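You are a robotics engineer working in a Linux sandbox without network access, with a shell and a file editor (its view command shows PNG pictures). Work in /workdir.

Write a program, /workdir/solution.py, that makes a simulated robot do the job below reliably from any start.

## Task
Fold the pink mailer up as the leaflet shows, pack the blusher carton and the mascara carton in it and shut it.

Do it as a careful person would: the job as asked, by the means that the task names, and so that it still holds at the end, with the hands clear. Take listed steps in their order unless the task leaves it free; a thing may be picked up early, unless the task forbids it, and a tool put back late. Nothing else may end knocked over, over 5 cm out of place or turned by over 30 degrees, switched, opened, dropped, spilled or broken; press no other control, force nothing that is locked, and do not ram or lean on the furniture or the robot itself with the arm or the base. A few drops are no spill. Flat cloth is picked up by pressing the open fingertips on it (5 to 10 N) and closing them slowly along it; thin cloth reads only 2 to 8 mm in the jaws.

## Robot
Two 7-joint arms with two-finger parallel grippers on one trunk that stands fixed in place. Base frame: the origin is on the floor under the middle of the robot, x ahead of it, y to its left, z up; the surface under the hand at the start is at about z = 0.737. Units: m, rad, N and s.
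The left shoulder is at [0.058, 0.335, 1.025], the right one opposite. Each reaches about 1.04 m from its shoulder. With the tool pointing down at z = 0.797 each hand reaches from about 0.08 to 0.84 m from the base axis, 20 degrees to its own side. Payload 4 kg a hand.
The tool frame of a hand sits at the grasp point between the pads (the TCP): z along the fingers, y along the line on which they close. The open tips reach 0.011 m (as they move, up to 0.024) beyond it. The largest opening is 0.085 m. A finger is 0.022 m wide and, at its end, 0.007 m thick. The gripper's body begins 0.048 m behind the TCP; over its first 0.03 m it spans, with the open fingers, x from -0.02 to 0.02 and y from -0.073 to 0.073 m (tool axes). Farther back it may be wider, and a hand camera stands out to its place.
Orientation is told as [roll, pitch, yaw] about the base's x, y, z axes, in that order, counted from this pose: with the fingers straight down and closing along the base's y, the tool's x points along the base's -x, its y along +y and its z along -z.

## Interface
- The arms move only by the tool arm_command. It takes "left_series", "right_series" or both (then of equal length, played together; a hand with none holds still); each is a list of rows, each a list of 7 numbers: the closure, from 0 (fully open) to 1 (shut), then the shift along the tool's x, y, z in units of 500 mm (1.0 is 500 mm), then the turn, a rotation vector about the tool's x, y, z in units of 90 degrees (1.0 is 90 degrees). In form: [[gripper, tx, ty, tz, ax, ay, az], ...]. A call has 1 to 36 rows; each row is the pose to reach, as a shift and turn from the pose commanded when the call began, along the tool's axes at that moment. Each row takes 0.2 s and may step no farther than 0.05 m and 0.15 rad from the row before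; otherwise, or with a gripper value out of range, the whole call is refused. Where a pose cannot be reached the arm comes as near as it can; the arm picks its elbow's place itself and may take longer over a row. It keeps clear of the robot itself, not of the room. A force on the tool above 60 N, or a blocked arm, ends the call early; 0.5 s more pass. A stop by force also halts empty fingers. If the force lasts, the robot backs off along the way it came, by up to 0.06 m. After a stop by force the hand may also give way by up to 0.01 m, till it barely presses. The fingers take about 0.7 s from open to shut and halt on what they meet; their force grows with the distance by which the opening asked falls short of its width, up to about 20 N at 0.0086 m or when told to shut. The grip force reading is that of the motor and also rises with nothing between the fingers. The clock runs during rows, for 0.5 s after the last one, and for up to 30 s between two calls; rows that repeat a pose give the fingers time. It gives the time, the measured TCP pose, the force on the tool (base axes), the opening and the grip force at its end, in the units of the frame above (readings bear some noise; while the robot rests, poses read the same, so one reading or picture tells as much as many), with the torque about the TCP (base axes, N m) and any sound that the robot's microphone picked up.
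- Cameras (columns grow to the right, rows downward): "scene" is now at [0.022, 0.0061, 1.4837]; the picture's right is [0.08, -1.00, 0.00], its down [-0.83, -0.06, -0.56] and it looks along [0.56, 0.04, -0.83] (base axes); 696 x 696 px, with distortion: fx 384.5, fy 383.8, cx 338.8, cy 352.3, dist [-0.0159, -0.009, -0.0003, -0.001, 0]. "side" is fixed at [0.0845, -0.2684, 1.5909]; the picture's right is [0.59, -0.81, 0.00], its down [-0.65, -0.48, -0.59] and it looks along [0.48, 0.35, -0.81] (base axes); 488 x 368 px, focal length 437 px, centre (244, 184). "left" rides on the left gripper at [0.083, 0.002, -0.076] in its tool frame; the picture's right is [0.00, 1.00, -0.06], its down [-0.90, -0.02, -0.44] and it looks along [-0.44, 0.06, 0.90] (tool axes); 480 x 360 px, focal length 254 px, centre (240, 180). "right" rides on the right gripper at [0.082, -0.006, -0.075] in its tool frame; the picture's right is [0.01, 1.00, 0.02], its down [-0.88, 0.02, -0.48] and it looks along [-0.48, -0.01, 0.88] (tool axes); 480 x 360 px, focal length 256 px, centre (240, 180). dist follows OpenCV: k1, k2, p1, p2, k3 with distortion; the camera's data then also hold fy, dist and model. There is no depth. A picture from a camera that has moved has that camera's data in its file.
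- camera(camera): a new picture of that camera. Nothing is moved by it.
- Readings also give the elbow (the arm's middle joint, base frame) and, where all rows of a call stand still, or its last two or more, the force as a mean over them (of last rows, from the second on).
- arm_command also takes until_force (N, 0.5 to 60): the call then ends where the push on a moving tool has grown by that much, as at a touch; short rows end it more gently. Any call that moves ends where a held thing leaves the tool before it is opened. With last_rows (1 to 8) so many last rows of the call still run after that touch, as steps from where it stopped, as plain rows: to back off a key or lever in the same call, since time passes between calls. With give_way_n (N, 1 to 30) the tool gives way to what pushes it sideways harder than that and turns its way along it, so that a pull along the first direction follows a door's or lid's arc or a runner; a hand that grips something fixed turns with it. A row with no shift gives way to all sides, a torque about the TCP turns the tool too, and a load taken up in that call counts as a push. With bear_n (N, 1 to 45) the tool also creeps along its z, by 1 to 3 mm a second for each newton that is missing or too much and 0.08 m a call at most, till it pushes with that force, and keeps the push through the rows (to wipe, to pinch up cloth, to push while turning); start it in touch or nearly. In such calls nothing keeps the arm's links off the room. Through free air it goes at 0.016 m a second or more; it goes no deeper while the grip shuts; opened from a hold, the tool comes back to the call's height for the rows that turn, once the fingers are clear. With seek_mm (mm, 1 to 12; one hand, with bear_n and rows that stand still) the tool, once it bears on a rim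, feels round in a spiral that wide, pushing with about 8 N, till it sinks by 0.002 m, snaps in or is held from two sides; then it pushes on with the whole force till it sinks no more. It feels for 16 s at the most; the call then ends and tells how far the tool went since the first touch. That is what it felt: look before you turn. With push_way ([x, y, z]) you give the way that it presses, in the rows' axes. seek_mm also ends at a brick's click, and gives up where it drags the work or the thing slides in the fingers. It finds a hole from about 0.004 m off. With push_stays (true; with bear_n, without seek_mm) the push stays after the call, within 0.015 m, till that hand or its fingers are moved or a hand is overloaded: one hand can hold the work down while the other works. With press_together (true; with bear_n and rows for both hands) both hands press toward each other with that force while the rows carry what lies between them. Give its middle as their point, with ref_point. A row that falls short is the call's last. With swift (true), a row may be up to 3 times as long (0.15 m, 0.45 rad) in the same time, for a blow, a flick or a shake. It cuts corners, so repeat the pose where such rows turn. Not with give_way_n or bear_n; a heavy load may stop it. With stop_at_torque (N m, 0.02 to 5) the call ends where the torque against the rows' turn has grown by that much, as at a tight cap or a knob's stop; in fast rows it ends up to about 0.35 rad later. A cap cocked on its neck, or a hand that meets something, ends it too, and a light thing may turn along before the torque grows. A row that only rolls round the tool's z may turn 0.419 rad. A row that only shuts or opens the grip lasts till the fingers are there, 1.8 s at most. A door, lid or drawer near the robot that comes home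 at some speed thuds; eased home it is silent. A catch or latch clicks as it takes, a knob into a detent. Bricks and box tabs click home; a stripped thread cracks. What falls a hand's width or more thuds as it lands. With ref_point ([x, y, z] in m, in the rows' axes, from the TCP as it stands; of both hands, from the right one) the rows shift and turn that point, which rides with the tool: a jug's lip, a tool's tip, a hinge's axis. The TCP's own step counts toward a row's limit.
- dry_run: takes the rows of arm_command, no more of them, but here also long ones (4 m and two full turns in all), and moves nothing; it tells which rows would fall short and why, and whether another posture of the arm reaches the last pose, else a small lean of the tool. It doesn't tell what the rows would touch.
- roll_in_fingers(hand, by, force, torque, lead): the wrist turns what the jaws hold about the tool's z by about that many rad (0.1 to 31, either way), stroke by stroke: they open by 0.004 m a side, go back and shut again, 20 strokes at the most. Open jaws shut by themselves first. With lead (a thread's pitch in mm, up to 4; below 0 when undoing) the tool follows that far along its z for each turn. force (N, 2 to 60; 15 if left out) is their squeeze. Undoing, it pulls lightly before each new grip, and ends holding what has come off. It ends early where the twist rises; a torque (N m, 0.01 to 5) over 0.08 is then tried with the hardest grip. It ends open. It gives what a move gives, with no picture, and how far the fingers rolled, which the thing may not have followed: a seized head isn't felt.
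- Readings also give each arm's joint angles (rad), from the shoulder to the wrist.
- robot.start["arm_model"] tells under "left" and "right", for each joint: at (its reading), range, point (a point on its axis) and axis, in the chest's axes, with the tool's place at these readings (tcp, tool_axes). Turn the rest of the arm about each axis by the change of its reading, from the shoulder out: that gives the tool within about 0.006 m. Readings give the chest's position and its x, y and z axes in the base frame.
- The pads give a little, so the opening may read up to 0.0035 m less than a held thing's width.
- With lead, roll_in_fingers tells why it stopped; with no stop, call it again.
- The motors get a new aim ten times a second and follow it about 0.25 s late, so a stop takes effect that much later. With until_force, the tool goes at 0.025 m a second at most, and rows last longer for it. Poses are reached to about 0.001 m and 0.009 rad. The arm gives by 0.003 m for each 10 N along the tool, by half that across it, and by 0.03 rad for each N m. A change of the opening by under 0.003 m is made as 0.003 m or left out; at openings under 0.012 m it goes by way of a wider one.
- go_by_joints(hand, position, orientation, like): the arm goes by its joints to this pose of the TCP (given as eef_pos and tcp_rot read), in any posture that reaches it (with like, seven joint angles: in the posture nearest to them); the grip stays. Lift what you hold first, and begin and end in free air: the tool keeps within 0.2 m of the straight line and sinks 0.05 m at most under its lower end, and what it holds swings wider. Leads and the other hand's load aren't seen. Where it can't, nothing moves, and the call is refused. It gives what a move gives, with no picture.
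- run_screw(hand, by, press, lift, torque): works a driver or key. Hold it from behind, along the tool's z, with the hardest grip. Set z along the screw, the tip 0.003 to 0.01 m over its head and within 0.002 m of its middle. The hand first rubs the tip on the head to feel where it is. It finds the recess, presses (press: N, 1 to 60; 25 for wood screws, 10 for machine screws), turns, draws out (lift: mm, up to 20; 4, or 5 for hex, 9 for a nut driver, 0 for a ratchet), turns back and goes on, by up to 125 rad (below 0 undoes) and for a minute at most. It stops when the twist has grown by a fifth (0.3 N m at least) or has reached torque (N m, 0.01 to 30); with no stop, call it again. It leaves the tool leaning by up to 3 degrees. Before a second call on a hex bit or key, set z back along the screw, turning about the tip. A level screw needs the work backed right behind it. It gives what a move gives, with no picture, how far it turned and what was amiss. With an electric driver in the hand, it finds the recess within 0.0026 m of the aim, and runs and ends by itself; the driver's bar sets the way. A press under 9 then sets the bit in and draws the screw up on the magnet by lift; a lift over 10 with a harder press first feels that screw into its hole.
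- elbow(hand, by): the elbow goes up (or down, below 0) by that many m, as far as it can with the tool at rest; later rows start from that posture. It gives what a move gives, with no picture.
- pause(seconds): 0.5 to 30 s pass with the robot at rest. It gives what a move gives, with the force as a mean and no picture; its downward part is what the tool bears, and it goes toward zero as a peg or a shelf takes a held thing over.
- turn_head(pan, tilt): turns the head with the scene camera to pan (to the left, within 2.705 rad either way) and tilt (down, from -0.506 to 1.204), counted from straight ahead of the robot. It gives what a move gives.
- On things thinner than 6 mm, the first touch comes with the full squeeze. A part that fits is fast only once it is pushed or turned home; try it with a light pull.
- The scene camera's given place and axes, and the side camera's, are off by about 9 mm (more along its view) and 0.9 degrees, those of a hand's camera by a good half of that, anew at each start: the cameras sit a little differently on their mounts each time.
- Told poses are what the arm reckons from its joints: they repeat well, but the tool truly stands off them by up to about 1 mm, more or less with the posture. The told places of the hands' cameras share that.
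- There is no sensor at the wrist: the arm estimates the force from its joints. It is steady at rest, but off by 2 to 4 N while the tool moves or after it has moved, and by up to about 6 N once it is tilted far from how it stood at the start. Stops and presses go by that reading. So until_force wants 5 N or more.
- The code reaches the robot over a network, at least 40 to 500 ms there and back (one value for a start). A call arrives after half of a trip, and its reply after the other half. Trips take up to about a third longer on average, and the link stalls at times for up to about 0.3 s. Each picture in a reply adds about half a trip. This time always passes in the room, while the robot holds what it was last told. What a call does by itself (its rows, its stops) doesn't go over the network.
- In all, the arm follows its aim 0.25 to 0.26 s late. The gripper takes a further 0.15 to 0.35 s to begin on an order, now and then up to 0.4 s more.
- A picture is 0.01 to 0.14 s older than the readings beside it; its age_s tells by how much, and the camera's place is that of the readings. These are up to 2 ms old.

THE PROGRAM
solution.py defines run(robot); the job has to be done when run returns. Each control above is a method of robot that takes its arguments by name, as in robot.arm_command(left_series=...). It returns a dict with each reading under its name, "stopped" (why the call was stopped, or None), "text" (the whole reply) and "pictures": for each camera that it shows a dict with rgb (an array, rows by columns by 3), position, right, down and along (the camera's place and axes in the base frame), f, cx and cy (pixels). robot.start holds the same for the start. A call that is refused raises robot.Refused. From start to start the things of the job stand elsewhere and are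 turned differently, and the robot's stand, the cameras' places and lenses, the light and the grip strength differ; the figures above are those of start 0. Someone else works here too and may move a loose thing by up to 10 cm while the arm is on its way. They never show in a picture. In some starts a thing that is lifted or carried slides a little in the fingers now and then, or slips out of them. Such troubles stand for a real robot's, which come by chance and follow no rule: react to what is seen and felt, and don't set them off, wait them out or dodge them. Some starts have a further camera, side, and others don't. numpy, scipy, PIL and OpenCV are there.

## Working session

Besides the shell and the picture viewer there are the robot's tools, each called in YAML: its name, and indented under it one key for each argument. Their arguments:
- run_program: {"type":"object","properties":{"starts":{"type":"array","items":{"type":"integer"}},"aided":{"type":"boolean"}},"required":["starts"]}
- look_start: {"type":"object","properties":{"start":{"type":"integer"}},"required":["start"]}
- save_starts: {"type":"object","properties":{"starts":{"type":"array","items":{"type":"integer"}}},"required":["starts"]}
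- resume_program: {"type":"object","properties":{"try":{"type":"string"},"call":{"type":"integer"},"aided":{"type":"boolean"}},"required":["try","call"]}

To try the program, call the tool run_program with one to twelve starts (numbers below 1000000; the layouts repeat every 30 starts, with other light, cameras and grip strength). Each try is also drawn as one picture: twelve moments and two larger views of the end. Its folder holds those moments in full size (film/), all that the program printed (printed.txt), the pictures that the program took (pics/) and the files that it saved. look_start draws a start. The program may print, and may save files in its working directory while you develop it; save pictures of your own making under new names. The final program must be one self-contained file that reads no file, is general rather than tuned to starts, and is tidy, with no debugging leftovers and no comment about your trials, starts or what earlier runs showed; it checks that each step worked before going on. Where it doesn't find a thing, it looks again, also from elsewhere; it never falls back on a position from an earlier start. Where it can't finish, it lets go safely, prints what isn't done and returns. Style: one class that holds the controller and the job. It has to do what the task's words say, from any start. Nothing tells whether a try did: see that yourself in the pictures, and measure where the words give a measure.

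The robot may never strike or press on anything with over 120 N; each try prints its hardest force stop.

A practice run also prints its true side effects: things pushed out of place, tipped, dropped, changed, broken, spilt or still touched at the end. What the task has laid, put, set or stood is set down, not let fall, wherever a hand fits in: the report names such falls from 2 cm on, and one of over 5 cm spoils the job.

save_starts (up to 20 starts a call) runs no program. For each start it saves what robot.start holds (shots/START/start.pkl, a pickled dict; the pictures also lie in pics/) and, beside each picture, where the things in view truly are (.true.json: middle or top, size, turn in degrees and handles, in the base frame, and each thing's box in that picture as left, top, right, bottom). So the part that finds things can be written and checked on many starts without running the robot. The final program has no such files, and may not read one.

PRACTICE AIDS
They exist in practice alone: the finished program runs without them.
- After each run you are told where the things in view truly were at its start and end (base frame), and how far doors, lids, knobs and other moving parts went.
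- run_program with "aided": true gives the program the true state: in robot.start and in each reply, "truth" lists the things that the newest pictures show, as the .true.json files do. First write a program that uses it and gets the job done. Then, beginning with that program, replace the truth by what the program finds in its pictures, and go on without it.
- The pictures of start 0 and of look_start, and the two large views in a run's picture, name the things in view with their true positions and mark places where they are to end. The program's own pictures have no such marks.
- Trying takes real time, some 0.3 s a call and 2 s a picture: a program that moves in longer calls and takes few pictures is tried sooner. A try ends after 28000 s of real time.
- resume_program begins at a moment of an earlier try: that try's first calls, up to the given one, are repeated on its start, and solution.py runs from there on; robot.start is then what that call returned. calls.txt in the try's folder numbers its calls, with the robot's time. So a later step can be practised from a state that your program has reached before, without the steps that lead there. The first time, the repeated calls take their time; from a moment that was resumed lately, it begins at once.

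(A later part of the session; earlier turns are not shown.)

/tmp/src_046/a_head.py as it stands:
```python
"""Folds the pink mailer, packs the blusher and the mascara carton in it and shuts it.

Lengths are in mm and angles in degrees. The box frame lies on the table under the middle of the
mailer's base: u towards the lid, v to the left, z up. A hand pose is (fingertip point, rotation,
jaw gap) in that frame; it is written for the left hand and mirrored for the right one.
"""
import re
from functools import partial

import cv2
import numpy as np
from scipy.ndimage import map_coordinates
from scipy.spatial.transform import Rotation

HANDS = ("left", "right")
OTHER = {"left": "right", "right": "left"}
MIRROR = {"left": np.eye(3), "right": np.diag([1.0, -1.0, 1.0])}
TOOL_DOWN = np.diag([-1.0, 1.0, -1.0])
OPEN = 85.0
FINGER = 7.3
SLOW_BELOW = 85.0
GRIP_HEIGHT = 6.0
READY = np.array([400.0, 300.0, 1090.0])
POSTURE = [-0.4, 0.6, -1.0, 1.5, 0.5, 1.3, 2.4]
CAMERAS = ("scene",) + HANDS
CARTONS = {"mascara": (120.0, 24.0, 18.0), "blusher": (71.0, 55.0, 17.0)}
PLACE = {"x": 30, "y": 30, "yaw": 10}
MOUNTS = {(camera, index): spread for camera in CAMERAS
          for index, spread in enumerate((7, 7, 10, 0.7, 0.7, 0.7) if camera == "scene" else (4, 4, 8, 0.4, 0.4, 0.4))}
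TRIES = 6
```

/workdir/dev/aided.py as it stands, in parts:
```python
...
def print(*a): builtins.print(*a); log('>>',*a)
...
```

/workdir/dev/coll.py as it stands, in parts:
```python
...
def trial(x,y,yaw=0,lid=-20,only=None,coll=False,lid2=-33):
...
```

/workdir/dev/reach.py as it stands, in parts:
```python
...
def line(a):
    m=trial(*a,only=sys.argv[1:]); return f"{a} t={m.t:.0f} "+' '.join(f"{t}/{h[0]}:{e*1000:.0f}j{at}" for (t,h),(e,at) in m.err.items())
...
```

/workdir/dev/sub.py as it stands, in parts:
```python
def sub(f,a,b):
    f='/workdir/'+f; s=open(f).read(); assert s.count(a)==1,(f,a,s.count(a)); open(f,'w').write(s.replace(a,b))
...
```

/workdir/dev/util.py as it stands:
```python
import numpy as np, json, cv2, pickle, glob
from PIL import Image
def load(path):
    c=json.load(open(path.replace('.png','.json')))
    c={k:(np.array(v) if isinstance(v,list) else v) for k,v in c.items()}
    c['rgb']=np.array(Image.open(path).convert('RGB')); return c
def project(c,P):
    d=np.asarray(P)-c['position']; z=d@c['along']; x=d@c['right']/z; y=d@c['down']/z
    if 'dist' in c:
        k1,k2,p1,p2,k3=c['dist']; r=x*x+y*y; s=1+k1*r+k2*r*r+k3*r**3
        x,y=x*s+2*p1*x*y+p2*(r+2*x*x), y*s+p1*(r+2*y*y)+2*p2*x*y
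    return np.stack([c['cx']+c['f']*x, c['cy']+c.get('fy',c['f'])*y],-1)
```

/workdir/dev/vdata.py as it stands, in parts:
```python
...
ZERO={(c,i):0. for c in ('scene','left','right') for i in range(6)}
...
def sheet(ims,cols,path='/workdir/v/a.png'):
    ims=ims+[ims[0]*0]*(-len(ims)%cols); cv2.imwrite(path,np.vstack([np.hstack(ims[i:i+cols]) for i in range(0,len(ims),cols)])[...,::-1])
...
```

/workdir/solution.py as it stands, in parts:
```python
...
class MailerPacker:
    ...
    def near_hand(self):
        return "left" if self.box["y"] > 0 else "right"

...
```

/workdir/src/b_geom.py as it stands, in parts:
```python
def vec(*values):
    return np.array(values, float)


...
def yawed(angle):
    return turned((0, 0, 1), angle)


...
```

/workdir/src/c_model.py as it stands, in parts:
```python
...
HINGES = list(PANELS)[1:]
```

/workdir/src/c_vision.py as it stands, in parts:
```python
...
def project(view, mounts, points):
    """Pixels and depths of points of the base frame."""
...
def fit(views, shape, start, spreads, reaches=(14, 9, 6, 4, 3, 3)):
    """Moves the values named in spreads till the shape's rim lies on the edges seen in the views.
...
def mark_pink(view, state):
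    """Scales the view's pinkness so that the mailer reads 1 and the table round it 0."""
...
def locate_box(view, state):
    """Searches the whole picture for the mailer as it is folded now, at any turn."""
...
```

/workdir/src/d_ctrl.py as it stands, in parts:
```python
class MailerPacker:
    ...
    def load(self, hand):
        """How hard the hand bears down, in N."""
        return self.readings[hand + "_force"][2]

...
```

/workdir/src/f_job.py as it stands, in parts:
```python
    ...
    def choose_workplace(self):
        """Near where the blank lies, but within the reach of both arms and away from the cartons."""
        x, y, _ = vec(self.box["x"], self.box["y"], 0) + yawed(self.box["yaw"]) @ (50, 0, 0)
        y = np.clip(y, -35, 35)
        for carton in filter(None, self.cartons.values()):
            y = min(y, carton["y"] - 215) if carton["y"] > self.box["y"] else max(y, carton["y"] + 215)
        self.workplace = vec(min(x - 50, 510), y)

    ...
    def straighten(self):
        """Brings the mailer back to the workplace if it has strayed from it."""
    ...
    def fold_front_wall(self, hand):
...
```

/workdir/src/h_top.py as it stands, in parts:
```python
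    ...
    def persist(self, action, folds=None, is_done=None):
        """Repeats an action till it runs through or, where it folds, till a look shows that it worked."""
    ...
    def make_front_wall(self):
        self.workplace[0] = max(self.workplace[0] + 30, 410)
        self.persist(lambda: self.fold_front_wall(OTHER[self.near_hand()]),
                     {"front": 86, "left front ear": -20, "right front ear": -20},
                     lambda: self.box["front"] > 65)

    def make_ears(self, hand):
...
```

```bash
cd /workdir; rm -f v/a.png; python - <<'E'
import sys; sys.path.insert(0,'/workdir/dev')
from vdata import *
ims=[]
for f in ('048_start26/pics/094_left','048_start26/pics/095_right','048_start26/pics/155_left'):
    v=dict(load(f'/workdir/runs/{f}.png'),camera=f.split('_')[-1]); im=(255*(v['rgb']/255)**0.7).astype(np.uint8)
    for x in (380,400,420,440):
        P,_=project(v,ZERO,np.c_[np.full(30,x),np.linspace(-250,250,30),np.full(30,734)])
        for p in P: cv2.circle(im,tuple(map(int,p)),1,(0,255,0) if x==420 else (255,255,0),-1)
    ims.append(im)
sheet(ims,3)
E
```

```text
(no output)
```

View /workdir/v/a.png

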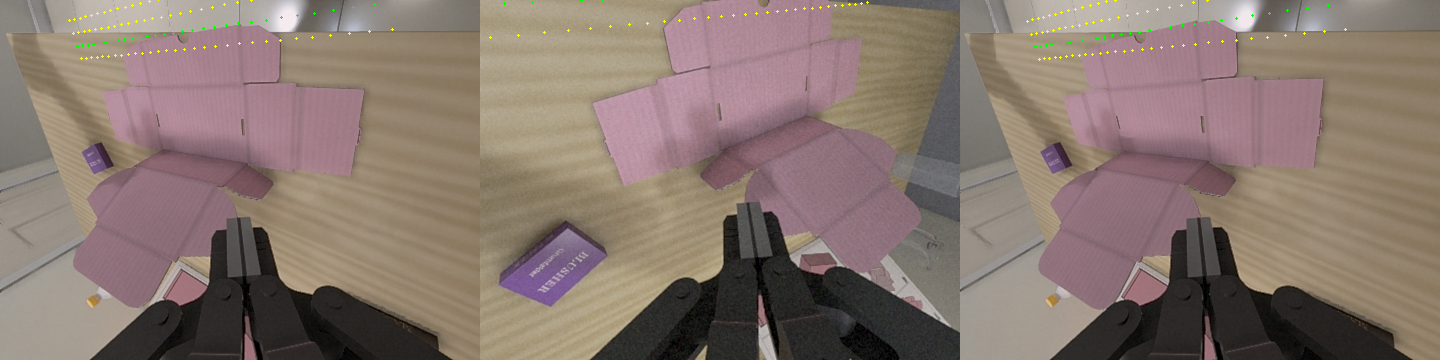

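```bash
cd /workdir; cat > /tmp/t2.py <<'E'
import sys; sys.path.insert(0,'/workdir/dev')
from vdata import *
ims=[]
for n in range(30):
    f=f'/workdir/shots/{n}/pics/000_scene.png' if n<20 else f'/workdir/runs/048_start{n}/pics/000_scene.png'
    v=dict(load(f),camera='scene'); v['clear']=np.ones(v['rgb'].shape[:2],np.uint8)
    s={**ZERO,"x":420.,"y":0.,"z":740.,"yaw":0.,**dict.fromkeys(HINGES,0.)}; s=locate_box(v,s)
    for r in ((24,18,14,9),(9,6,4,3)): mark_pink(v,s); s,q=fit([v],box_faces,s,PLACE,r)
    ys,xs=np.meshgrid(np.arange(150,-150,-2.),np.arange(s['x']+20,s['x']-280,-2.))
    P,_=project(v,s,np.c_[xs.ravel(),ys.ravel(),np.full(xs.size,740)]); P=np.float32(P.reshape(*xs.shape,2))
    im=cv2.remap(v['rgb'],P[...,0],P[...,1],cv2.INTER_LINEAR); im=(255*(im/255)**0.7).astype(np.uint8)
    im=cv2.resize(im,None,fx=1.4,fy=1.4)
    x,y,_=vec(s['x'],s['y'],0)+yawed(s['yaw'])@(50,0,0); w=max(min(x-50,510)+30,410)
    for xx,c in ((w-114,(0,255,0)),):
        r=int((s['x']+20-xx)*0.7); cv2.line(im,(85,r),(125,r),c,1)
    cv2.putText(im,f"{n} x{s['x']:.0f}",(3,200),0,0.5,(255,255,0),1); ims.append(im)
sheet(ims,6)
E
rm -f v/a.png; python /tmp/t2.py
```

```text
(no output)
```

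View /workdir/v/a.png

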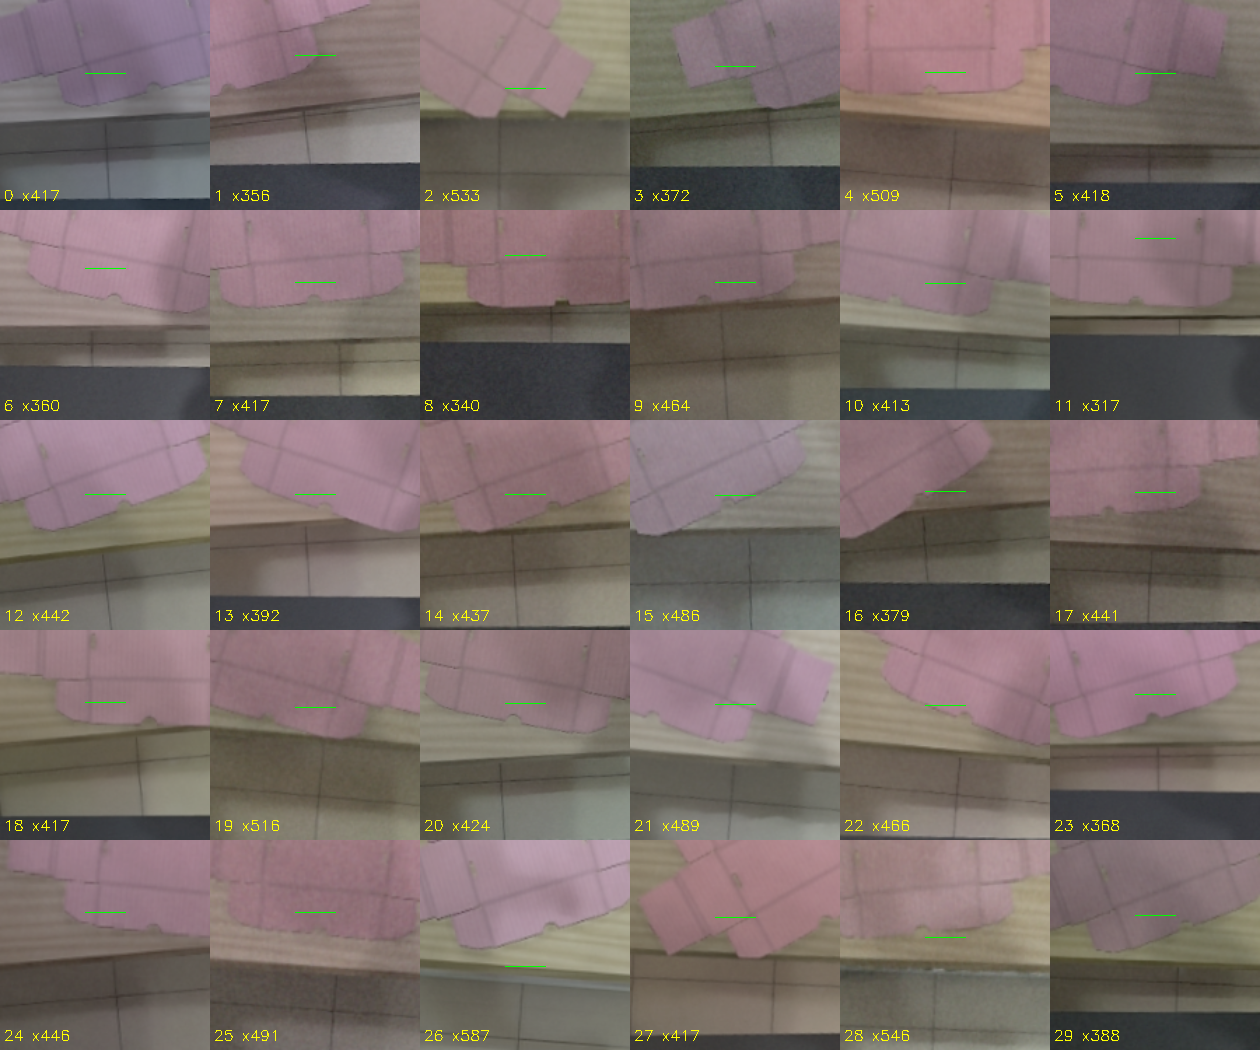

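```bash
cd /workdir; head -30 dev/coll.py | cut -c1-220; tail -25 dev/coll.py | cut -c1-220; head -50 dev/smoke.py | cut -c1-200
```

```text
"""Reach and clearance of the job's steps on the mock."""
import sys,glob; sys.path.insert(0,'/workdir/dev')
from mock import *
from model import gripper_parts, prism
from scipy.spatial import ConvexHull
from functools import lru_cache
exec(''.join(open(f).read() for f in sorted(glob.glob('/workdir/src/[a-h]_*.py'))))
MailerPacker.confirm_box=lambda s,*a:None; MailerPacker.note=lambda s,*a:None; MailerPacker.see_carton=lambda s,*a,**k:True; MailerPacker.look=lambda s,*a,**k:None
PN=['pad','follower','link','coupler']*2+['body','wrist','camera','plug','bulge']
@lru_cache(None)
def hulls(g):
    parts=gripper_parts(g); t=-tip_reach(g)
    parts[9]=prism([(46*cosd(a),46*sind(a)) for a in range(0,360,30)],t-125,t-350)
    parts[8]=prism([(37*cosd(a),37*sind(a)) for a in range(0,360,30)],t-85,t-125)+[np.array([(x,y,t-65) for x in (-25,25) for y in (-25,25)])]
    for x0,x1,y,z0,z1 in ((-58,-35,17,-108,-134),(40,80,45,-138,-168)): parts.append(prism([(x0,-y),(x1,-y),(x1,y),(x0,y)],t+z0,t+z1))
    V=[np.vstack(p) for p in parts]
    return [ConvexHull(v).equations for v in V],np.vstack([v[ConvexHull(v).vertices] for v in V])
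def frames_of(b):
    T={}
    for k,(par,p,ax,_) in PANELS.items():
        if par is None: T[k]=np.eye(3),np.zeros(3); continue
        R=turned(ax,b[k]); Rp,tp=T[par]; T[k]=Rp@R,Rp@(p-R@p)+tp
    return T
@lru_cache(None)
def grid(k):
    o=PANELS[k][3]; pts=[a+(b-a)*t for a,b in zip(o,np.roll(o,-1,0)) for t in np.arange(0,1,5/max(5,np.linalg.norm(b-a)))]
    pts+=[(u,v) for u in np.arange(o[:,0].min(),o[:,0].max(),7) for v in np.arange(o[:,1].min(),o[:,1].max(),7) if cv2.pointPolygonTest(o.astype(np.float32),(u,v),False)>0]
    return np.c_[np.array(pts),np.full(len(pts),1.5)]
def clearance(c,m,tag,skip,box,limit=6):
    T=frames_of(box); ks=[k for k in PANELS if k!='base' and abs(T[k][0][2,2])<0.98 or 'top' in k and box[k]]
        if t!=tag: continue
        g=int(round(g*1000)); A=yawed(box['yaw']); tip=A.T@(p*1000+R[:,2]*tip_reach(g)-(box['x'],box['y'],box['z'])); R=A.T@R; H,V=hulls(g)
        W=V@R.T+tip; out['maxu']=max(out.get('maxu',0),W[W[:,2]<260,0].max(initial=0)); out['maxv']=max(out.get('maxv',0),abs(W[W[:,2]<200,1]).max(initial=0))
        for k in ks:
            if any(s in h+':'+k for s in skip): continue
            Q=(grid(k)@T[k][0].T+T[k][1]-tip)@R
            for n,E in zip(PN,H):
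                d=(Q@E[:,:3].T+E[:,3]).max(1).min()-1.5
                key=f'{h[0]}.{n}/{k}'
                if d<min(limit,out.get(key,(99,))[0]): out[key]=(d,tip)
    return ' '.join(f"{k}={v:.0f}" if k[:3]=='max' else f"\n     {k}:{v[0]:.0f}@{v[1].round().astype(int).tolist()}" for k,v in out.items())
def trial(x,y,yaw=0,lid=-20,only=None,coll=False,lid2=-33):
    m=Mock(0); c=MailerPacker(m); c.box.update(x=x,y=y,yaw=yaw,z=745); n='left'; f='right'
    c.cartons={'mascara':dict(x=x+150,y=300,z=745,yaw=40,length=120,width=24,height=18),'blusher':dict(x=x+170,y=-300,z=745,yaw=20,length=74,width=57,height=17)}
    exec(open('/workdir/dev/coll_steps.py').read(),env:=dict(globals(),c=c,m=m,n=n,f=f,lid=lid,lid2=lid2))
    for k in HANDS:
        p,R,g=c.to_base(k,pose((0,190,190),tool(35),0))
        c.call('go_by_joints',hand=k,position=p/1000,orientation=Rot.from_matrix(R@R0).as_euler('xyz'),like=[-0.8,0.7,-1.3,1.9,0.6,0.7,2.3])
    c.adopt_measured()
    for name,fn,skip,after in env['STEPS']:
        if not only or name in only:
            m.tag=name; fn(); m.tag=name+'>'; c.withdraw()
            if coll: print(name,clearance(c,m,name,skip,c.box),'| out',clearance(c,m,name+'>',[],dict(c.box,**after)))
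        c.box.update(after)
    return f"{x,y,yaw,lid} t={m.t:.0f} "+' '.join(f"{t}/{h[0]}:{e*1000:.0f}j{at}" for (t,h),(e,at) in m.err.items())
"""Runs solution.py on the kinematic mock with drawn pictures; folds happen by magic."""
import sys,os; sys.path.insert(0,'/workdir/dev')
from mock import Mock,pickle
from layouts import truth
os.makedirs('/tmp/smoke',exist_ok=True); os.chdir('/tmp/smoke'); os.system('rm -f *')
exec(compile(open('/workdir/solution.py').read(),'/workdir/solution.py','exec'))
N=int(sys.argv[1]) if len(sys.argv)>1 else 0; T=truth(N); m=T['pink mailer']
B={'x':m['centre'][0]*1000,'y':m['centre'][1]*1000,'z':m['centre'][2]*1000-1.5,'yaw':m['yaw']+90,**dict.fromkeys(HINGES,0.)}
C={k:dict(zip(('x','y','z','yaw','length','width','height'),(t['centre'][0]*1000,t['centre'][1]*1000,B['z'],t['yaw'],*np.multiply(t['size'],1000)))) for k in CARTONS for t in [T[k+' carton']]}
Z=dict.fromkeys(MOUNTS,0.)
class Cam(Mock):
    def reply(s):
        r=super().reply()
        for h in HANDS:
            p=r[h+'_eef_pos'].copy(); low=(B['z']+2.6+tip_reach(0))/1000
            if s.g[h]<0.001: p[2]=max(p[2],low)
            r[h+'_eef_pos']=p; r[h+'_gripper_force']=0.; r[h+'_force']=np.array([0,0,22. if s.__dict__.get('pressing') else 0])
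        r['text']=s.__dict__.pop('heard',''); return r
    def turn_head(s,**k): return s.reply()
    def camera(s,camera):
        st=pickle.load(open(f'/workdir/shots/{N}/start.pkl','rb')); v=dict(st['pictures'][camera],camera=camera)
        if camera!='scene':
            R=s.cmd[camera][1]@(Rotation.from_euler('xyz',st[camera+'_tcp_rot']).as_matrix()@TOOL_DOWN).T
            v.update(position=s.reply()[camera+'_eef_pos']+R@(v['position']-st[camera+'_eef_pos']),**{k:R@v[k] for k in ('right','down','along')})
        im=np.zeros_like(v['rgb']); im[:]=(130,120,100); im[filled(v,outlines(v,box_faces,{**Z,**B}))>0]=(170,100,140)
        free=clear_of_box(v,{**Z,**B},0)|clear_of_box(v,{**Z,**B},1) if B['front']>50 else 1
        for k,col in (('mascara',(22,22,24)),('blusher',(75,40,120))): im[(filled(v,outlines(v,carton_faces,{**Z,**C[k]}))&free)>0]=col
        v['rgb']=im; del v['camera']
        tr=[dict(name='pink mailer',centre=[B['x']/1000,B['y']/1000],yaw=B['yaw']-90,tilt=0,foot_top_z=[B['z']/1000])]+[dict(name='pink mailer '+n,now=B[k]) for k,n in globals().get('NAMES',{}).items(
        tr+=[dict(name=k+' carton',centre=[c['x']/1000,c['y']/1000,c['z']/1000+.009],yaw=c['yaw'],tilt=0,size=T[k+' carton']['size']) for k,c in C.items()]
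        return {'stopped':None,'text':'taken','pictures':{camera:v},'truth':tr}
R=Cam(N); P=MailerPacker
def hook(name,before=None,after=None):
    f=getattr(P,name)
    def g(s,*a,**k):
        if before: before(s,*a)
        try: return f(s,*a,**k)
        finally:
            if after: after(s,*a)
    setattr(P,name,g)
def put(name,u): C[name].update(x=B['x']+u,y=B['y'],z=B['z']+3,yaw=90)
hook('look',lambda s,f=None:B.update(f or {}))
hook('drag',None,lambda s,*a:B.update({k:s.box[k] for k in PLACE}))
hook('press',lambda *a:setattr(R,'pressing',1),lambda *a:setattr(R,'pressing',0))
hook('hold_side_wall',lambda *a:setattr(R,'thick',.009),lambda *a:setattr(R,'thick',.003))
hook('pick_carton',lambda s,h,n:setattr(R,'thick',C[n]['width' if n=='mascara' else 'length']/1000))
hook('place_carton',None,lambda s,h,n,u:(put(n,u),setattr(R,'thick',.003)))
hook('push_back',None,lambda *a:put('mascara',33))
hook('roll_inner_wall',lambda *a:setattr(R,'heard','heard: click'))
run(R); os.system('cat log.txt 2>/dev/null | cut -c1-200'); sys.stdout.write(f'robot time {R.t:.0f}\n')
```

```bash
cd /workdir; python - <<'E'
import sys; sys.path.insert(0,'/workdir/dev')
from coll import *
for x in (520,540,565,585):
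    for y in (0,50):
        try: print(trial(x,y)[:300])
        except Exception as e: print(x,y,'ERR',repr(e)[:100])
E
```

```text
(520, 0, 0, -20) t=629 
(520, 50, 0, -20) t=630 
(540, 0, 0, -20) t=630 
(540, 50, 0, -20) t=630 
(565, 0, 0, -20) t=630 back/r:6j4
(565, 50, 0, -20) t=631 
(585, 0, 0, -20) t=631 back/r:19j4 back>/r:75j67 wing1/r:2j46 wing1>/r:2j46 wing2/l:2j46 wing2>/l:2j46 flap/l:5j46 tuck/l:10j4
(585, 50, 0, -20) t=632 back/l:9j4 back>/l:7j67 wing1/r:8j46 wing1>/r:131j346 wing2/r:109j36 wing2>/l:2j46
```

```bash
cd /workdir; echo "FROM=None;TO=None;RESUME=None" > dev/cfg.py; python - <<'E'
import sys; sys.path.insert(0,'dev')
from sub import *
sub('src/h_top.py','''        self.workplace[0] = max(self.workplace[0] + 30, 410)
        self.persist(lambda: self.fold_front_wall(OTHER[self.near_hand()]),
                     {"front": 86, "left front ear": -20, "right front ear": -20},
                     lambda: self.box["front"] > 65)
''','''        """Its edge has to lie clear of the table's own, so the tries are made at two distances by turns."""
        near = max(self.workplace[0] + 30, 410)
        drawn_in = self.workplace[0] >= FARTHEST
        distances = cycle((near + 25, near) if drawn_in else (near, near + 25))

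        def action():
            self.workplace[0] = next(distances)
            self.straighten()
            self.fold_front_wall(OTHER[self.near_hand()])

        self.persist(action, {"front": 86, "left front ear": -20, "right front ear": -20},
                     lambda: self.box["front"] > 65)
        self.workplace[0] = near
''')
sub('src/f_job.py','min(x - 50, 510)','min(x - 50, FARTHEST)')
sub('src/a_head.py','GRIP_HEIGHT = 6.0\n','GRIP_HEIGHT = 6.0\nFARTHEST = 510.0\n')
sub('src/a_head.py','from functools import partial\n','from functools import partial\nfrom itertools import cycle\n')
E
sh mk.sh; python dev/smoke.py 2 | tail -2; awk 'length>120' solution.py | wc -l; cp solution.py /tmp/final_v2.py; python dev/t_carton.py runs/049_start2* | cut -c1-150 | grep -v ' in '; python -c "print([(n,n%30) for n in (116,117,118,120,121,122,123,124,125,126,127,128)])"
```

```text
1264 solution.py
The mailer is folded, packed and shut.
robot time 640
0
runs/049_start21
  | 293 | scene | out | s1.08 q0.97 [1 1 0 -2 -4] | s1.10 q0.94 [0 1 1 1 1]
  | 296 | left | out | s0.87 q0.92 [-2 1 -0 -4 -0] | s0.12 q0.00 None
  | 302 | scene | out | s0.55 q0.34 None | s1.10 q0.97 [0 1 1 1 1]
  | 312 | scene | out | s0.74 q0.17 None | s0.57 q0.48 None
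  | 328 | scene | out | s0.52 q0.34 None | s1.10 q0.97 [0 1 1 1 1]
  | 331 | right | out | s0.35 q0.00 None | s0.93 q0.96 [-1 1 -0 -1 -1]
  | 337 | scene | out | s0.80 q0.00 None | s0.59 q0.83 [13 -1 83 3 4]
runs/049_start26
  | 268 | scene | out | s1.11 q0.97 [-1 -1 0 -3 -2] | s1.15 q0.97 [1 0 -0 -5 -3]
  | 271 | left | out | s1.18 q0.99 [0 0 -0 -2 -1] | s0.26 q0.00 None
  | 277 | scene | out | s0.58 q0.61 None | s1.16 q0.97 [1 0 -0 -4 -3]
  | 287 | scene | out | s0.61 q0.20 None | s0.29 q0.00 None
  | 303 | scene | out | s0.69 q0.39 None | s1.15 q0.97 [1 0 -0 -5 -3]
  | 306 | right | out | s0.52 q0.04 None | s1.07 q0.94 [1 1 -0 -1 -2]
  | 312 | scene | out | s0.68 q0.40 None | s0.88 q0.91 [1 -0 3 -4 -3]
runs/049_start27
  | 279 | scene | out | s0.89 q0.98 [1 -1 0 -3 -3] | s1.08 q0.97 [1 -1 -0 -4 -4]
  | 282 | left | out | s0.91 q0.94 [2 -0 0 -3 -0] | s0.25 q0.00 None
  | 288 | scene | out | s0.46 q0.26 None | s1.08 q0.97 [1 -1 -0 -4 -4]
  | 298 | scene | out | s0.39 q0.00 None | s0.12 q0.00 None
  | 312 | scene | out | s0.46 q0.26 None | s1.08 q0.97 [2 -1 0 -4 -4]
  | 315 | right | out | s0.30 q0.00 None | s0.93 q0.96 [3 0 -0 -0 -5]
  | 321 | scene | out | s0.76 q0.07 None | s0.71 q0.83 [8 1 80 -3 -2]
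runs/049_start28
  | 293 | scene | out | s1.06 q0.97 [-2 -2 -1 -2 -2] | s1.11 q0.97 [3 -2 0 -3 -4]
  | 296 | left | out | s1.00 q0.99 [-0 0 -0 -3 -1] | s0.38 q0.00 None
  | 302 | scene | out | s0.73 q0.39 None | s1.11 q0.97 [3 -2 0 -3 -4]
  | 312 | scene | out | s0.72 q0.46 None | s0.33 q0.00 None
  | 328 | scene | out | s0.55 q0.08 None | s1.13 q0.97 [3 -2 0 -3 -4]
  | 331 | right | out | s0.44 q0.00 None | s1.23 q0.97 [2 -2 0 1 -3]
  | 338 | scene | out | s0.84 q0.00 None | s0.73 q0.50 None
[(116, 26), (117, 27), (118, 28), (120, 0), (121, 1), (122, 2), (123, 3), (124, 4), (125, 5), (126, 6), (127, 7), (128, 8)]
```

run_program:
  starts: [116,117,118,120,121,122,123,124,125,126,127,128]

```text
start 116: the program ran to its end; ended at 745 s after 347 calls; force stops 0; side effects: none; picture: runs/051_start116/film.png
truly, at the start (base frame, m): pink mailer middle [0.584, 0.0, 0.735], turned -74.0 degrees; blusher carton middle [0.645, -0.292, 0.743], turned -68.0 degrees; pink mailer inside top [0.588, 0.001, 0.737], turned -74.0 degrees; mascara carton middle [0.783, 0.303, 0.743], turned -95.0 degrees; pink mailer right inner wall middle [0.636, -0.182, 0.735], turned to -0.0 degrees (shut 90.0, open 0.0); pink mailer right front ear middle [0.535, -0.126, 0.735], turned to -0.0 degrees (shut 90.0, open 0.0); pink mailer right wall top middle [0.627, -0.149, 0.735], turned to -0.0 degrees (shut 90.0, open 0.0); pink mailer right outer wall middle [0.617, -0.116, 0.735], turned to -0.0 degrees (shut 90.0, open 0.0); pink mailer right back ear middle [0.692, -0.081, 0.735], turned to 0.0 degrees (shut 90.0, open 0.0); pink mailer front wall middle [0.504, -0.023, 0.735], turned to 0.0 degrees (shut 90.0, open 0.0); pink mailer right lid wing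 middle [0.77, -0.051, 0.735], turned to 0.0 degrees (shut 90.0, open 0.0); pink mailer back wall middle [0.664, 0.023, 0.735], turned to -0.0 degrees (shut 90.0, open 0.0)
truly, at the end (base frame, m): pink mailer middle [0.542, 0.015, 0.735], turned -91.0 degrees; blusher carton middle [0.535, 0.013, 0.746], turned 89.0 degrees; pink mailer inside top [0.546, 0.015, 0.737], turned -91.0 degrees; mascara carton middle [0.577, 0.015, 0.746], turned -91.0 degrees; pink mailer left wall top middle [0.543, 0.1, 0.798], turned to 92.4 degrees (shut 90.0, open 0.0); pink mailer right wall top middle [0.541, -0.07, 0.798], turned to 93.9 degrees (shut 90.0, open 0.0); pink mailer left outer wall middle [0.543, 0.104, 0.767], turned to 89.6 degrees (shut 90.0, open 0.0); pink mailer left lid wing middle [0.545, 0.092, 0.773], turned to 91.3 degrees (shut 90.0, open 0.0); pink mailer left inner wall middle [0.543, 0.097, 0.768], turned to 86.9 degrees (shut 90.0, open 0.0); pink mailer left front ear middle [0.514, 0.101, 0.766], turned to 89.4 degrees (shut 90.0, open 0.0); pink mailer right outer wall middle [0.541, -0.073, 0.767], turned to 89.6 degrees (shut 90.0, open 0.0); pink mailer left back ear middle [0.572, 0.1, 0.765], turned to 89.5 degrees (shut 90.0, open 0.0); pink mailer right lid wing middle [0.543, -0.061, 0.773], turned to 93.1 degrees (shut 90.0, open 0.0); pink mailer right inner wall middle [0.542, -0.066, 0.767], turned to 85.4 degrees (shut 90.0, open 0.0); pink mailer right back ear middle [0.57, -0.07, 0.765], turned to 89.5 degrees (shut 90.0, open 0.0); pink mailer right front ear middle [0.512, -0.07, 0.766], turned to 89.4 degrees (shut 90.0, open 0.0)
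truly, parts that move: pink mailer right inner wall turns from 90 (shut) to 0 (open) degrees: -0 at the start, -0 to 109.4 on the way, 85.4 at the end; pink mailer right front ear turns from 90 (shut) to 0 (open) degrees: -0 at the start, -27.9 to 150.3 on the way, 89.4 at the end; pink mailer right wall top turns from 90 (shut) to 0 (open) degrees: -0 at the start, -0 to 98.7 on the way, 93.9 at the end; pink mailer right outer wall turns from 90 (shut) to 0 (open) degrees: -0 at the start, -0 to 90.4 on the way, 89.6 at the end; pink mailer right back ear turns from 90 (shut) to 0 (open) degrees: 0 at the start, -46.4 to 146.7 on the way, 89.5 at the end; pink mailer front wall turns from 90 (shut) to 0 (open) degrees: 0 at the start, 0 to 146.6 on the way, 89.2 at the end; pink mailer right lid wing turns from 90 (shut) to 0 (open) degrees: 0 at the start, 0 to 160.7 on the way, 93.1 at the end; pink mailer back wall turns from 90 (shut) to 0 (open) degrees: -0 at the start, -0 to 151.4 on the way, 89.9 at the end
The mailer is folded, packed and shut.

start 117: the program ran to its end; ended at 732 s after 367 calls; force stops 0; side effects: none; picture: runs/051_start117/film.png
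truly, at the start (base frame, m): pink mailer middle [0.42, -0.083, 0.745], turned -62.0 degrees; blusher carton middle [0.532, -0.401, 0.751], turned -93.0 degrees; pink mailer inside top [0.423, -0.081, 0.746], turned -62.0 degrees; mascara carton middle [0.556, 0.235, 0.752], turned 11.0 degrees; pink mailer right inner wall middle [0.509, -0.249, 0.745], turned to -0.0 degrees (shut 90.0, open 0.0); pink mailer right wall top middle [0.493, -0.219, 0.745], turned to -0.0 degrees (shut 90.0, open 0.0); pink mailer right front ear middle [0.399, -0.216, 0.745], turned to -0.0 degrees (shut 90.0, open 0.0); pink mailer right outer wall middle [0.476, -0.188, 0.745], turned to -0.0 degrees (shut 90.0, open 0.0); pink mailer left back ear middle [0.441, 0.051, 0.745], turned to 0.0 degrees (shut 90.0, open 0.0); pink mailer left lid wing middle [0.517, 0.083, 0.745], turned to 0.0 degrees (shut 90.0, open 0.0); pink mailer left outer wall middle [0.363, 0.023, 0.745], turned to -0.0 degrees (shut 90.0, open 0.0); pink mailer left wall top middle [0.346, 0.054, 0.745], turned to -0.0 degrees (shut 90.0, open 0.0); pink mailer left inner wall middle [0.33, 0.084, 0.745], turned to -0.0 degrees (shut 90.0, open 0.0); pink mailer back wall middle [0.493, -0.043, 0.745], turned to -0.0 degrees (shut 90.0, open 0.0); pink mailer lid middle [0.564, -0.005, 0.745], turned to -0.0 degrees (shut 90.0, open 0.0); pink mailer right back ear middle [0.542, -0.139, 0.745], turned to 0.0 degrees (shut 90.0, open 0.0)
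truly, at the end (base frame, m): pink mailer middle [0.445, -0.024, 0.745], turned -91.0 degrees; blusher carton middle [0.433, -0.023, 0.754], turned -91.0 degrees; pink mailer inside top [0.449, -0.024, 0.746], turned -91.0 degrees; mascara carton middle [0.48, -0.025, 0.755], turned 89.0 degrees; pink mailer left wall top middle [0.447, 0.062, 0.807], turned to 94.3 degrees (shut 90.0, open 0.0); pink mailer right wall top middle [0.443, -0.109, 0.807], turned to 94.0 degrees (shut 90.0, open 0.0); pink mailer left outer wall middle [0.447, 0.065, 0.776], turned to 89.6 degrees (shut 90.0, open 0.0); pink mailer right outer wall middle [0.443, -0.112, 0.776], turned to 89.6 degrees (shut 90.0, open 0.0); pink mailer left lid wing middle [0.448, 0.052, 0.782], turned to 93.5 degrees (shut 90.0, open 0.0); pink mailer right lid wing middle [0.444, -0.1, 0.782], turned to 92.8 degrees (shut 90.0, open 0.0); pink mailer left inner wall middle [0.447, 0.058, 0.776], turned to 85.0 degrees (shut 90.0, open 0.0); pink mailer left front ear middle [0.418, 0.062, 0.775], turned to 89.4 degrees (shut 90.0, open 0.0); pink mailer right inner wall middle [0.443, -0.105, 0.776], turned to 85.3 degrees (shut 90.0, open 0.0); pink mailer right back ear middle [0.471, -0.109, 0.774], turned to 89.5 degrees (shut 90.0, open 0.0); pink mailer left back ear middle [0.475, 0.061, 0.774], turned to 89.5 degrees (shut 90.0, open 0.0); pink mailer right front ear middle [0.413, -0.108, 0.775], turned to 89.4 degrees (shut 90.0, open 0.0)
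truly, parts that move: pink mailer right inner wall turns from 90 (shut) to 0 (open) degrees: -0 at the start, -0 to 108.6 on the way, 85.3 at the end; pink mailer right wall top turns from 90 (shut) to 0 (open) degrees: -0 at the start, -0 to 98.3 on the way, 94 at the end; pink mailer right front ear turns from 90 (shut) to 0 (open) degrees: -0 at the start, -39.7 to 150.3 on the way, 89.4 at the end; pink mailer right outer wall turns from 90 (shut) to 0 (open) degrees: -0 at the start, -0 to 90.5 on the way, 89.6 at the end; pink mailer left back ear turns from 90 (shut) to 0 (open) degrees: 0 at the start, -52.7 to 150.2 on the way, 89.5 at the end; pink mailer left lid wing turns from 90 (shut) to 0 (open) degrees: 0 at the start, 0 to 161.5 on the way, 93.5 at the end; pink mailer left outer wall turns from 90 (shut) to 0 (open) degrees: -0 at the start, -0 to 90.5 on the way, 89.6 at the end; pink mailer left wall top turns from 90 (shut) to 0 (open) degrees: -0 at the start, -0 to 98.3 on the way, 94.3 at the end
Setback: the mascara does not lie in its place.
The mailer is folded, packed and shut.

start 118: the program ran to its end; ended at 674 s after 347 calls; force stops 0; side effects: none; picture: runs/051_start118/film.png
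truly, at the start (base frame, m): pink mailer middle [0.559, 0.044, 0.739], turned -85.0 degrees; blusher carton middle [0.701, -0.285, 0.747], turned -143.0 degrees; pink mailer inside top [0.563, 0.044, 0.741], turned -85.0 degrees; mascara carton middle [0.695, 0.311, 0.747], turned -141.0 degrees; pink mailer right inner wall middle [0.575, -0.144, 0.739], turned to -0.0 degrees (shut 90.0, open 0.0); pink mailer right wall top middle [0.572, -0.11, 0.739], turned to -0.0 degrees (shut 90.0, open 0.0); pink mailer left inner wall middle [0.542, 0.232, 0.739], turned to -0.0 degrees (shut 90.0, open 0.0); pink mailer left wall top middle [0.545, 0.198, 0.739], turned to -0.0 degrees (shut 90.0, open 0.0); pink mailer right front ear middle [0.487, -0.07, 0.739], turned to -0.0 degrees (shut 90.0, open 0.0); pink mailer right outer wall middle [0.569, -0.076, 0.739], turned to -0.0 degrees (shut 90.0, open 0.0); pink mailer left outer wall middle [0.548, 0.163, 0.739], turned to -0.0 degrees (shut 90.0, open 0.0); pink mailer left front ear middle [0.468, 0.144, 0.739], turned to -0.0 degrees (shut 90.0, open 0.0); pink mailer right back ear middle [0.65, -0.056, 0.739], turned to 0.0 degrees (shut 90.0, open 0.0); pink mailer left back ear middle [0.631, 0.158, 0.739], turned to 0.0 degrees (shut 90.0, open 0.0); pink mailer front wall middle [0.476, 0.037, 0.739], turned to 0.0 degrees (shut 90.0, open 0.0); pink mailer back wall middle [0.642, 0.051, 0.739], turned to -0.0 degrees (shut 90.0, open 0.0)
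truly, at the end (base frame, m): pink mailer middle [0.541, 0.043, 0.739], turned -88.0 degrees; blusher carton middle [0.529, 0.042, 0.75], turned -88.0 degrees; pink mailer inside top [0.545, 0.043, 0.741], turned -88.0 degrees; mascara carton middle [0.576, 0.044, 0.75], turned -88.0 degrees; pink mailer right wall top middle [0.544, -0.042, 0.802], turned to 94.3 degrees (shut 90.0, open 0.0); pink mailer left wall top middle [0.538, 0.128, 0.802], turned to 93.1 degrees (shut 90.0, open 0.0); pink mailer right outer wall middle [0.544, -0.046, 0.771], turned to 89.6 degrees (shut 90.0, open 0.0); pink mailer right lid wing middle [0.545, -0.032, 0.777], turned to 94.1 degrees (shut 90.0, open 0.0); pink mailer right inner wall middle [0.544, -0.038, 0.771], turned to 85.0 degrees (shut 90.0, open 0.0); pink mailer right front ear middle [0.515, -0.043, 0.77], turned to 89.4 degrees (shut 90.0, open 0.0); pink mailer left outer wall middle [0.538, 0.131, 0.771], turned to 89.6 degrees (shut 90.0, open 0.0); pink mailer right back ear middle [0.573, -0.041, 0.769], turned to 89.5 degrees (shut 90.0, open 0.0); pink mailer left lid wing middle [0.54, 0.119, 0.777], turned to 91.5 degrees (shut 90.0, open 0.0); pink mailer left inner wall middle [0.538, 0.124, 0.771], turned to 86.2 degrees (shut 90.0, open 0.0); pink mailer left back ear middle [0.566, 0.129, 0.769], turned to 89.5 degrees (shut 90.0, open 0.0); pink mailer left front ear middle [0.509, 0.127, 0.77], turned to 89.4 degrees (shut 90.0, open 0.0)
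truly, parts that move: pink mailer right inner wall turns from 90 (shut) to 0 (open) degrees: -0 at the start, -0 to 108.7 on the way, 85 at the end; pink mailer right wall top turns from 90 (shut) to 0 (open) degrees: -0 at the start, -0 to 99 on the way, 94.3 at the end; pink mailer left inner wall turns from 90 (shut) to 0 (open) degrees: -0 at the start, -0 to 110.1 on the way, 86.2 at the end; pink mailer left wall top turns from 90 (shut) to 0 (open) degrees: -0 at the start, -0 to 97.8 on the way, 93.1 at the end; pink mailer right front ear turns from 90 (shut) to 0 (open) degrees: -0 at the start, -27.9 to 151.5 on the way, 89.4 at the end; pink mailer right outer wall turns from 90 (shut) to 0 (open) degrees: -0 at the start, -0 to 90.5 on the way, 89.6 at the end; pink mailer left outer wall turns from 90 (shut) to 0 (open) degrees: -0 at the start, -0 to 90.4 on the way, 89.6 at the end; pink mailer left front ear turns from 90 (shut) to 0 (open) degrees: -0 at the start, -27.9 to 152.2 on the way, 89.4 at the end
The mailer is folded, packed and shut.

start 120: the program ran to its end; ended at 758 s after 353 calls; force stops 0; side effects: none; picture: runs/051_start120/film.png
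truly, at the start (base frame, m): pink mailer middle [0.434, -0.045, 0.738], turned -75.0 degrees; blusher carton middle [0.553, -0.295, 0.746], turned -145.0 degrees; pink mailer inside top [0.437, -0.044, 0.74], turned -75.0 degrees; mascara carton middle [0.562, 0.304, 0.746], turned -109.0 degrees; pink mailer right wall top middle [0.473, -0.195, 0.738], turned to -0.0 degrees (shut 90.0, open 0.0); pink mailer right inner wall middle [0.481, -0.228, 0.738], turned to -0.0 degrees (shut 90.0, open 0.0); pink mailer right outer wall middle [0.464, -0.162, 0.738], turned to -0.0 degrees (shut 90.0, open 0.0); pink mailer right back ear middle [0.54, -0.129, 0.738], turned to 0.0 degrees (shut 90.0, open 0.0); pink mailer right front ear middle [0.382, -0.17, 0.738], turned to -0.0 degrees (shut 90.0, open 0.0); pink mailer right lid wing middle [0.618, -0.101, 0.738], turned to 0.0 degrees (shut 90.0, open 0.0); pink mailer left back ear middle [0.485, 0.079, 0.738], turned to 0.0 degrees (shut 90.0, open 0.0); pink mailer left lid wing middle [0.567, 0.093, 0.738], turned to 0.0 degrees (shut 90.0, open 0.0); pink mailer left inner wall middle [0.386, 0.137, 0.738], turned to -0.0 degrees (shut 90.0, open 0.0); pink mailer back wall middle [0.514, -0.024, 0.738], turned to -0.0 degrees (shut 90.0, open 0.0); pink mailer left wall top middle [0.394, 0.104, 0.738], turned to -0.0 degrees (shut 90.0, open 0.0); pink mailer left outer wall middle [0.403, 0.071, 0.738], turned to -0.0 degrees (shut 90.0, open 0.0)
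truly, at the end (base frame, m): pink mailer middle [0.466, -0.043, 0.738], turned -91.0 degrees; blusher carton middle [0.455, -0.045, 0.749], turned -92.0 degrees; pink mailer inside top [0.47, -0.043, 0.74], turned -91.0 degrees; mascara carton middle [0.501, -0.045, 0.749], turned -91.0 degrees; pink mailer right wall top middle [0.464, -0.128, 0.801], turned to 94.0 degrees (shut 90.0, open 0.0); pink mailer left wall top middle [0.468, 0.042, 0.801], turned to 94.3 degrees (shut 90.0, open 0.0); pink mailer right outer wall middle [0.464, -0.132, 0.77], turned to 89.6 degrees (shut 90.0, open 0.0); pink mailer right lid wing middle [0.466, -0.12, 0.776], turned to 90.3 degrees (shut 90.0, open 0.0); pink mailer right inner wall middle [0.464, -0.125, 0.77], turned to 85.3 degrees (shut 90.0, open 0.0); pink mailer right back ear middle [0.493, -0.129, 0.768], turned to 89.5 degrees (shut 90.0, open 0.0); pink mailer left outer wall middle [0.468, 0.045, 0.77], turned to 89.6 degrees (shut 90.0, open 0.0); pink mailer right front ear middle [0.435, -0.128, 0.769], turned to 89.4 degrees (shut 90.0, open 0.0); pink mailer left lid wing middle [0.469, 0.032, 0.776], turned to 93.5 degrees (shut 90.0, open 0.0); pink mailer left inner wall middle [0.468, 0.038, 0.77], turned to 85.1 degrees (shut 90.0, open 0.0); pink mailer left front ear middle [0.439, 0.042, 0.769], turned to 89.4 degrees (shut 90.0, open 0.0); pink mailer left back ear middle [0.496, 0.041, 0.768], turned to 89.5 degrees (shut 90.0, open 0.0)
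truly, parts that move: pink mailer right wall top turns from 90 (shut) to 0 (open) degrees: -0 at the start, -0 to 98.9 on the way, 94 at the end; pink mailer right inner wall turns from 90 (shut) to 0 (open) degrees: -0 at the start, -0 to 108.8 on the way, 85.3 at the end; pink mailer right outer wall turns from 90 (shut) to 0 (open) degrees: -0 at the start, -0 to 90.5 on the way, 89.6 at the end; pink mailer right back ear turns from 90 (shut) to 0 (open) degrees: 0 at the start, -51.8 to 144.6 on the way, 89.5 at the end; pink mailer right front ear turns from 90 (shut) to 0 (open) degrees: -0 at the start, -29.8 to 150.9 on the way, 89.4 at the end; pink mailer right lid wing turns from 90 (shut) to 0 (open) degrees: 0 at the start, -3.1 to 155.5 on the way, 90.3 at the end; pink mailer left back ear turns from 90 (shut) to 0 (open) degrees: 0 at the start, -51.8 to 150.7 on the way, 89.5 at the end; pink mailer left lid wing turns from 90 (shut) to 0 (open) degrees: 0 at the start, 0 to 160.8 on the way, 93.5 at the end
The mailer is folded, packed and shut.

start 121: the program ran to its end; ended at 675 s after 346 calls; force stops 0; side effects: none; picture: runs/051_start121/film.png
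truly, at the start (base frame, m): pink mailer middle [0.374, 0.126, 0.742], turned -76.0 degrees; blusher carton middle [0.534, -0.281, 0.749], turned -93.0 degrees; pink mailer inside top [0.378, 0.127, 0.744], turned -76.0 degrees; mascara carton middle [0.506, 0.375, 0.75], turned -100.0 degrees; pink mailer right inner wall middle [0.419, -0.058, 0.742], turned to -0.0 degrees (shut 90.0, open 0.0); pink mailer right wall top middle [0.411, -0.025, 0.742], turned to -0.0 degrees (shut 90.0, open 0.0); pink mailer left back ear middle [0.428, 0.25, 0.742], turned to 0.0 degrees (shut 90.0, open 0.0); pink mailer right back ear middle [0.479, 0.041, 0.742], turned to 0.0 degrees (shut 90.0, open 0.0); pink mailer left lid wing middle [0.51, 0.262, 0.742], turned to 0.0 degrees (shut 90.0, open 0.0); pink mailer right outer wall middle [0.403, 0.009, 0.742], turned to -0.0 degrees (shut 90.0, open 0.0); pink mailer right lid wing middle [0.557, 0.068, 0.742], turned to 0.0 degrees (shut 90.0, open 0.0); pink mailer left wall top middle [0.337, 0.276, 0.742], turned to -0.0 degrees (shut 90.0, open 0.0); pink mailer left outer wall middle [0.345, 0.242, 0.742], turned to -0.0 degrees (shut 90.0, open 0.0); pink mailer left inner wall middle [0.329, 0.309, 0.742], turned to -0.0 degrees (shut 90.0, open 0.0); pink mailer back wall middle [0.455, 0.146, 0.742], turned to -0.0 degrees (shut 90.0, open 0.0); pink mailer lid middle [0.534, 0.165, 0.742], turned to -0.0 degrees (shut 90.0, open 0.0)
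truly, at the end (base frame, m): pink mailer middle [0.409, 0.034, 0.742], turned -90.0 degrees; blusher carton middle [0.403, 0.034, 0.752], turned -89.0 degrees; pink mailer inside top [0.413, 0.034, 0.744], turned -90.0 degrees; mascara carton middle [0.444, 0.035, 0.753], turned -90.0 degrees; pink mailer left wall top middle [0.408, 0.12, 0.805], turned to 92.8 degrees (shut 90.0, open 0.0); pink mailer right wall top middle [0.409, -0.051, 0.805], turned to 94.3 degrees (shut 90.0, open 0.0); pink mailer left outer wall middle [0.408, 0.123, 0.774], turned to 89.6 degrees (shut 90.0, open 0.0); pink mailer right outer wall middle [0.409, -0.054, 0.774], turned to 89.6 degrees (shut 90.0, open 0.0); pink mailer left lid wing middle [0.41, 0.111, 0.78], turned to 91.2 degrees (shut 90.0, open 0.0); pink mailer right lid wing middle [0.411, -0.042, 0.78], turned to 92.2 degrees (shut 90.0, open 0.0); pink mailer left inner wall middle [0.408, 0.116, 0.774], turned to 86.5 degrees (shut 90.0, open 0.0); pink mailer right inner wall middle [0.409, -0.047, 0.774], turned to 85.0 degrees (shut 90.0, open 0.0); pink mailer left back ear middle [0.436, 0.12, 0.772], turned to 89.5 degrees (shut 90.0, open 0.0); pink mailer left front ear middle [0.379, 0.119, 0.773], turned to 89.4 degrees (shut 90.0, open 0.0); pink mailer right front ear middle [0.38, -0.051, 0.773], turned to 89.4 degrees (shut 90.0, open 0.0); pink mailer right back ear middle [0.438, -0.051, 0.772], turned to 89.5 degrees (shut 90.0, open 0.0)
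truly, parts that move: pink mailer right inner wall turns from 90 (shut) to 0 (open) degrees: -0 at the start, -0 to 110.2 on the way, 85 at the end; pink mailer right wall top turns from 90 (shut) to 0 (open) degrees: -0 at the start, -0 to 99.2 on the way, 94.3 at the end; pink mailer left back ear turns from 90 (shut) to 0 (open) degrees: 0 at the start, -56.6 to 151.3 on the way, 89.5 at the end; pink mailer right back ear turns from 90 (shut) to 0 (open) degrees: 0 at the start, -56.6 to 148.5 on the way, 89.5 at the end; pink mailer left lid wing turns from 90 (shut) to 0 (open) degrees: 0 at the start, -1.2 to 158.4 on the way, 91.2 at the end; pink mailer right outer wall turns from 90 (shut) to 0 (open) degrees: -0 at the start, -0 to 90.5 on the way, 89.6 at the end; pink mailer right lid wing turns from 90 (shut) to 0 (open) degrees: 0 at the start, 0 to 159.7 on the way, 92.2 at the end; pink mailer left wall top turns from 90 (shut) to 0 (open) degrees: -0 at the start, -0 to 98.8 on the way, 92.8 at the end
The mailer is folded, packed and shut.

start 122: the program ran to its end; ended at 713 s after 349 calls; force stops 0; side effects: none; picture: runs/051_start122/film.png
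truly, at the start (base frame, m): pink mailer middle [0.543, 0.098, 0.737], turned -121.0 degrees; blusher carton middle [0.704, -0.27, 0.744], turned -108.0 degrees; pink mailer inside top [0.546, 0.096, 0.738], turned -121.0 degrees; mascara carton middle [0.751, 0.316, 0.744], turned 76.0 degrees; soap dispenser middle [0.559, -0.408, 0.818], turned 14.0 degrees
truly, at the end (base frame, m): pink mailer middle [0.544, 0.042, 0.737], turned -89.0 degrees; blusher carton middle [0.534, 0.041, 0.747], turned -89.0 degrees; pink mailer inside top [0.548, 0.042, 0.738], turned -89.0 degrees; mascara carton middle [0.578, 0.042, 0.747], turned 91.0 degrees; pink mailer right wall top middle [0.545, -0.043, 0.799], turned to 94.2 degrees (shut 90.0, open 0.0); pink mailer left wall top middle [0.542, 0.127, 0.8], turned to 93.1 degrees (shut 90.0, open 0.0); pink mailer right outer wall middle [0.545, -0.047, 0.768], turned to 89.6 degrees (shut 90.0, open 0.0); pink mailer left outer wall middle [0.542, 0.13, 0.768], turned to 89.6 degrees (shut 90.0, open 0.0); pink mailer right lid wing middle [0.546, -0.034, 0.774], turned to 91.8 degrees (shut 90.0, open 0.0); pink mailer right inner wall middle [0.545, -0.039, 0.769], turned to 85.1 degrees (shut 90.0, open 0.0); pink mailer left lid wing middle [0.544, 0.118, 0.774], turned to 91.5 degrees (shut 90.0, open 0.0); pink mailer right front ear middle [0.516, -0.044, 0.767], turned to 89.4 degrees (shut 90.0, open 0.0); pink mailer right back ear middle [0.573, -0.043, 0.766], turned to 89.5 degrees (shut 90.0, open 0.0); pink mailer left inner wall middle [0.542, 0.123, 0.769], turned to 86.2 degrees (shut 90.0, open 0.0); pink mailer left back ear middle [0.571, 0.128, 0.766], turned to 89.5 degrees (shut 90.0, open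 0.0); pink mailer left front ear middle [0.513, 0.127, 0.767], turned to 89.4 degrees (shut 90.0, open 0.0)
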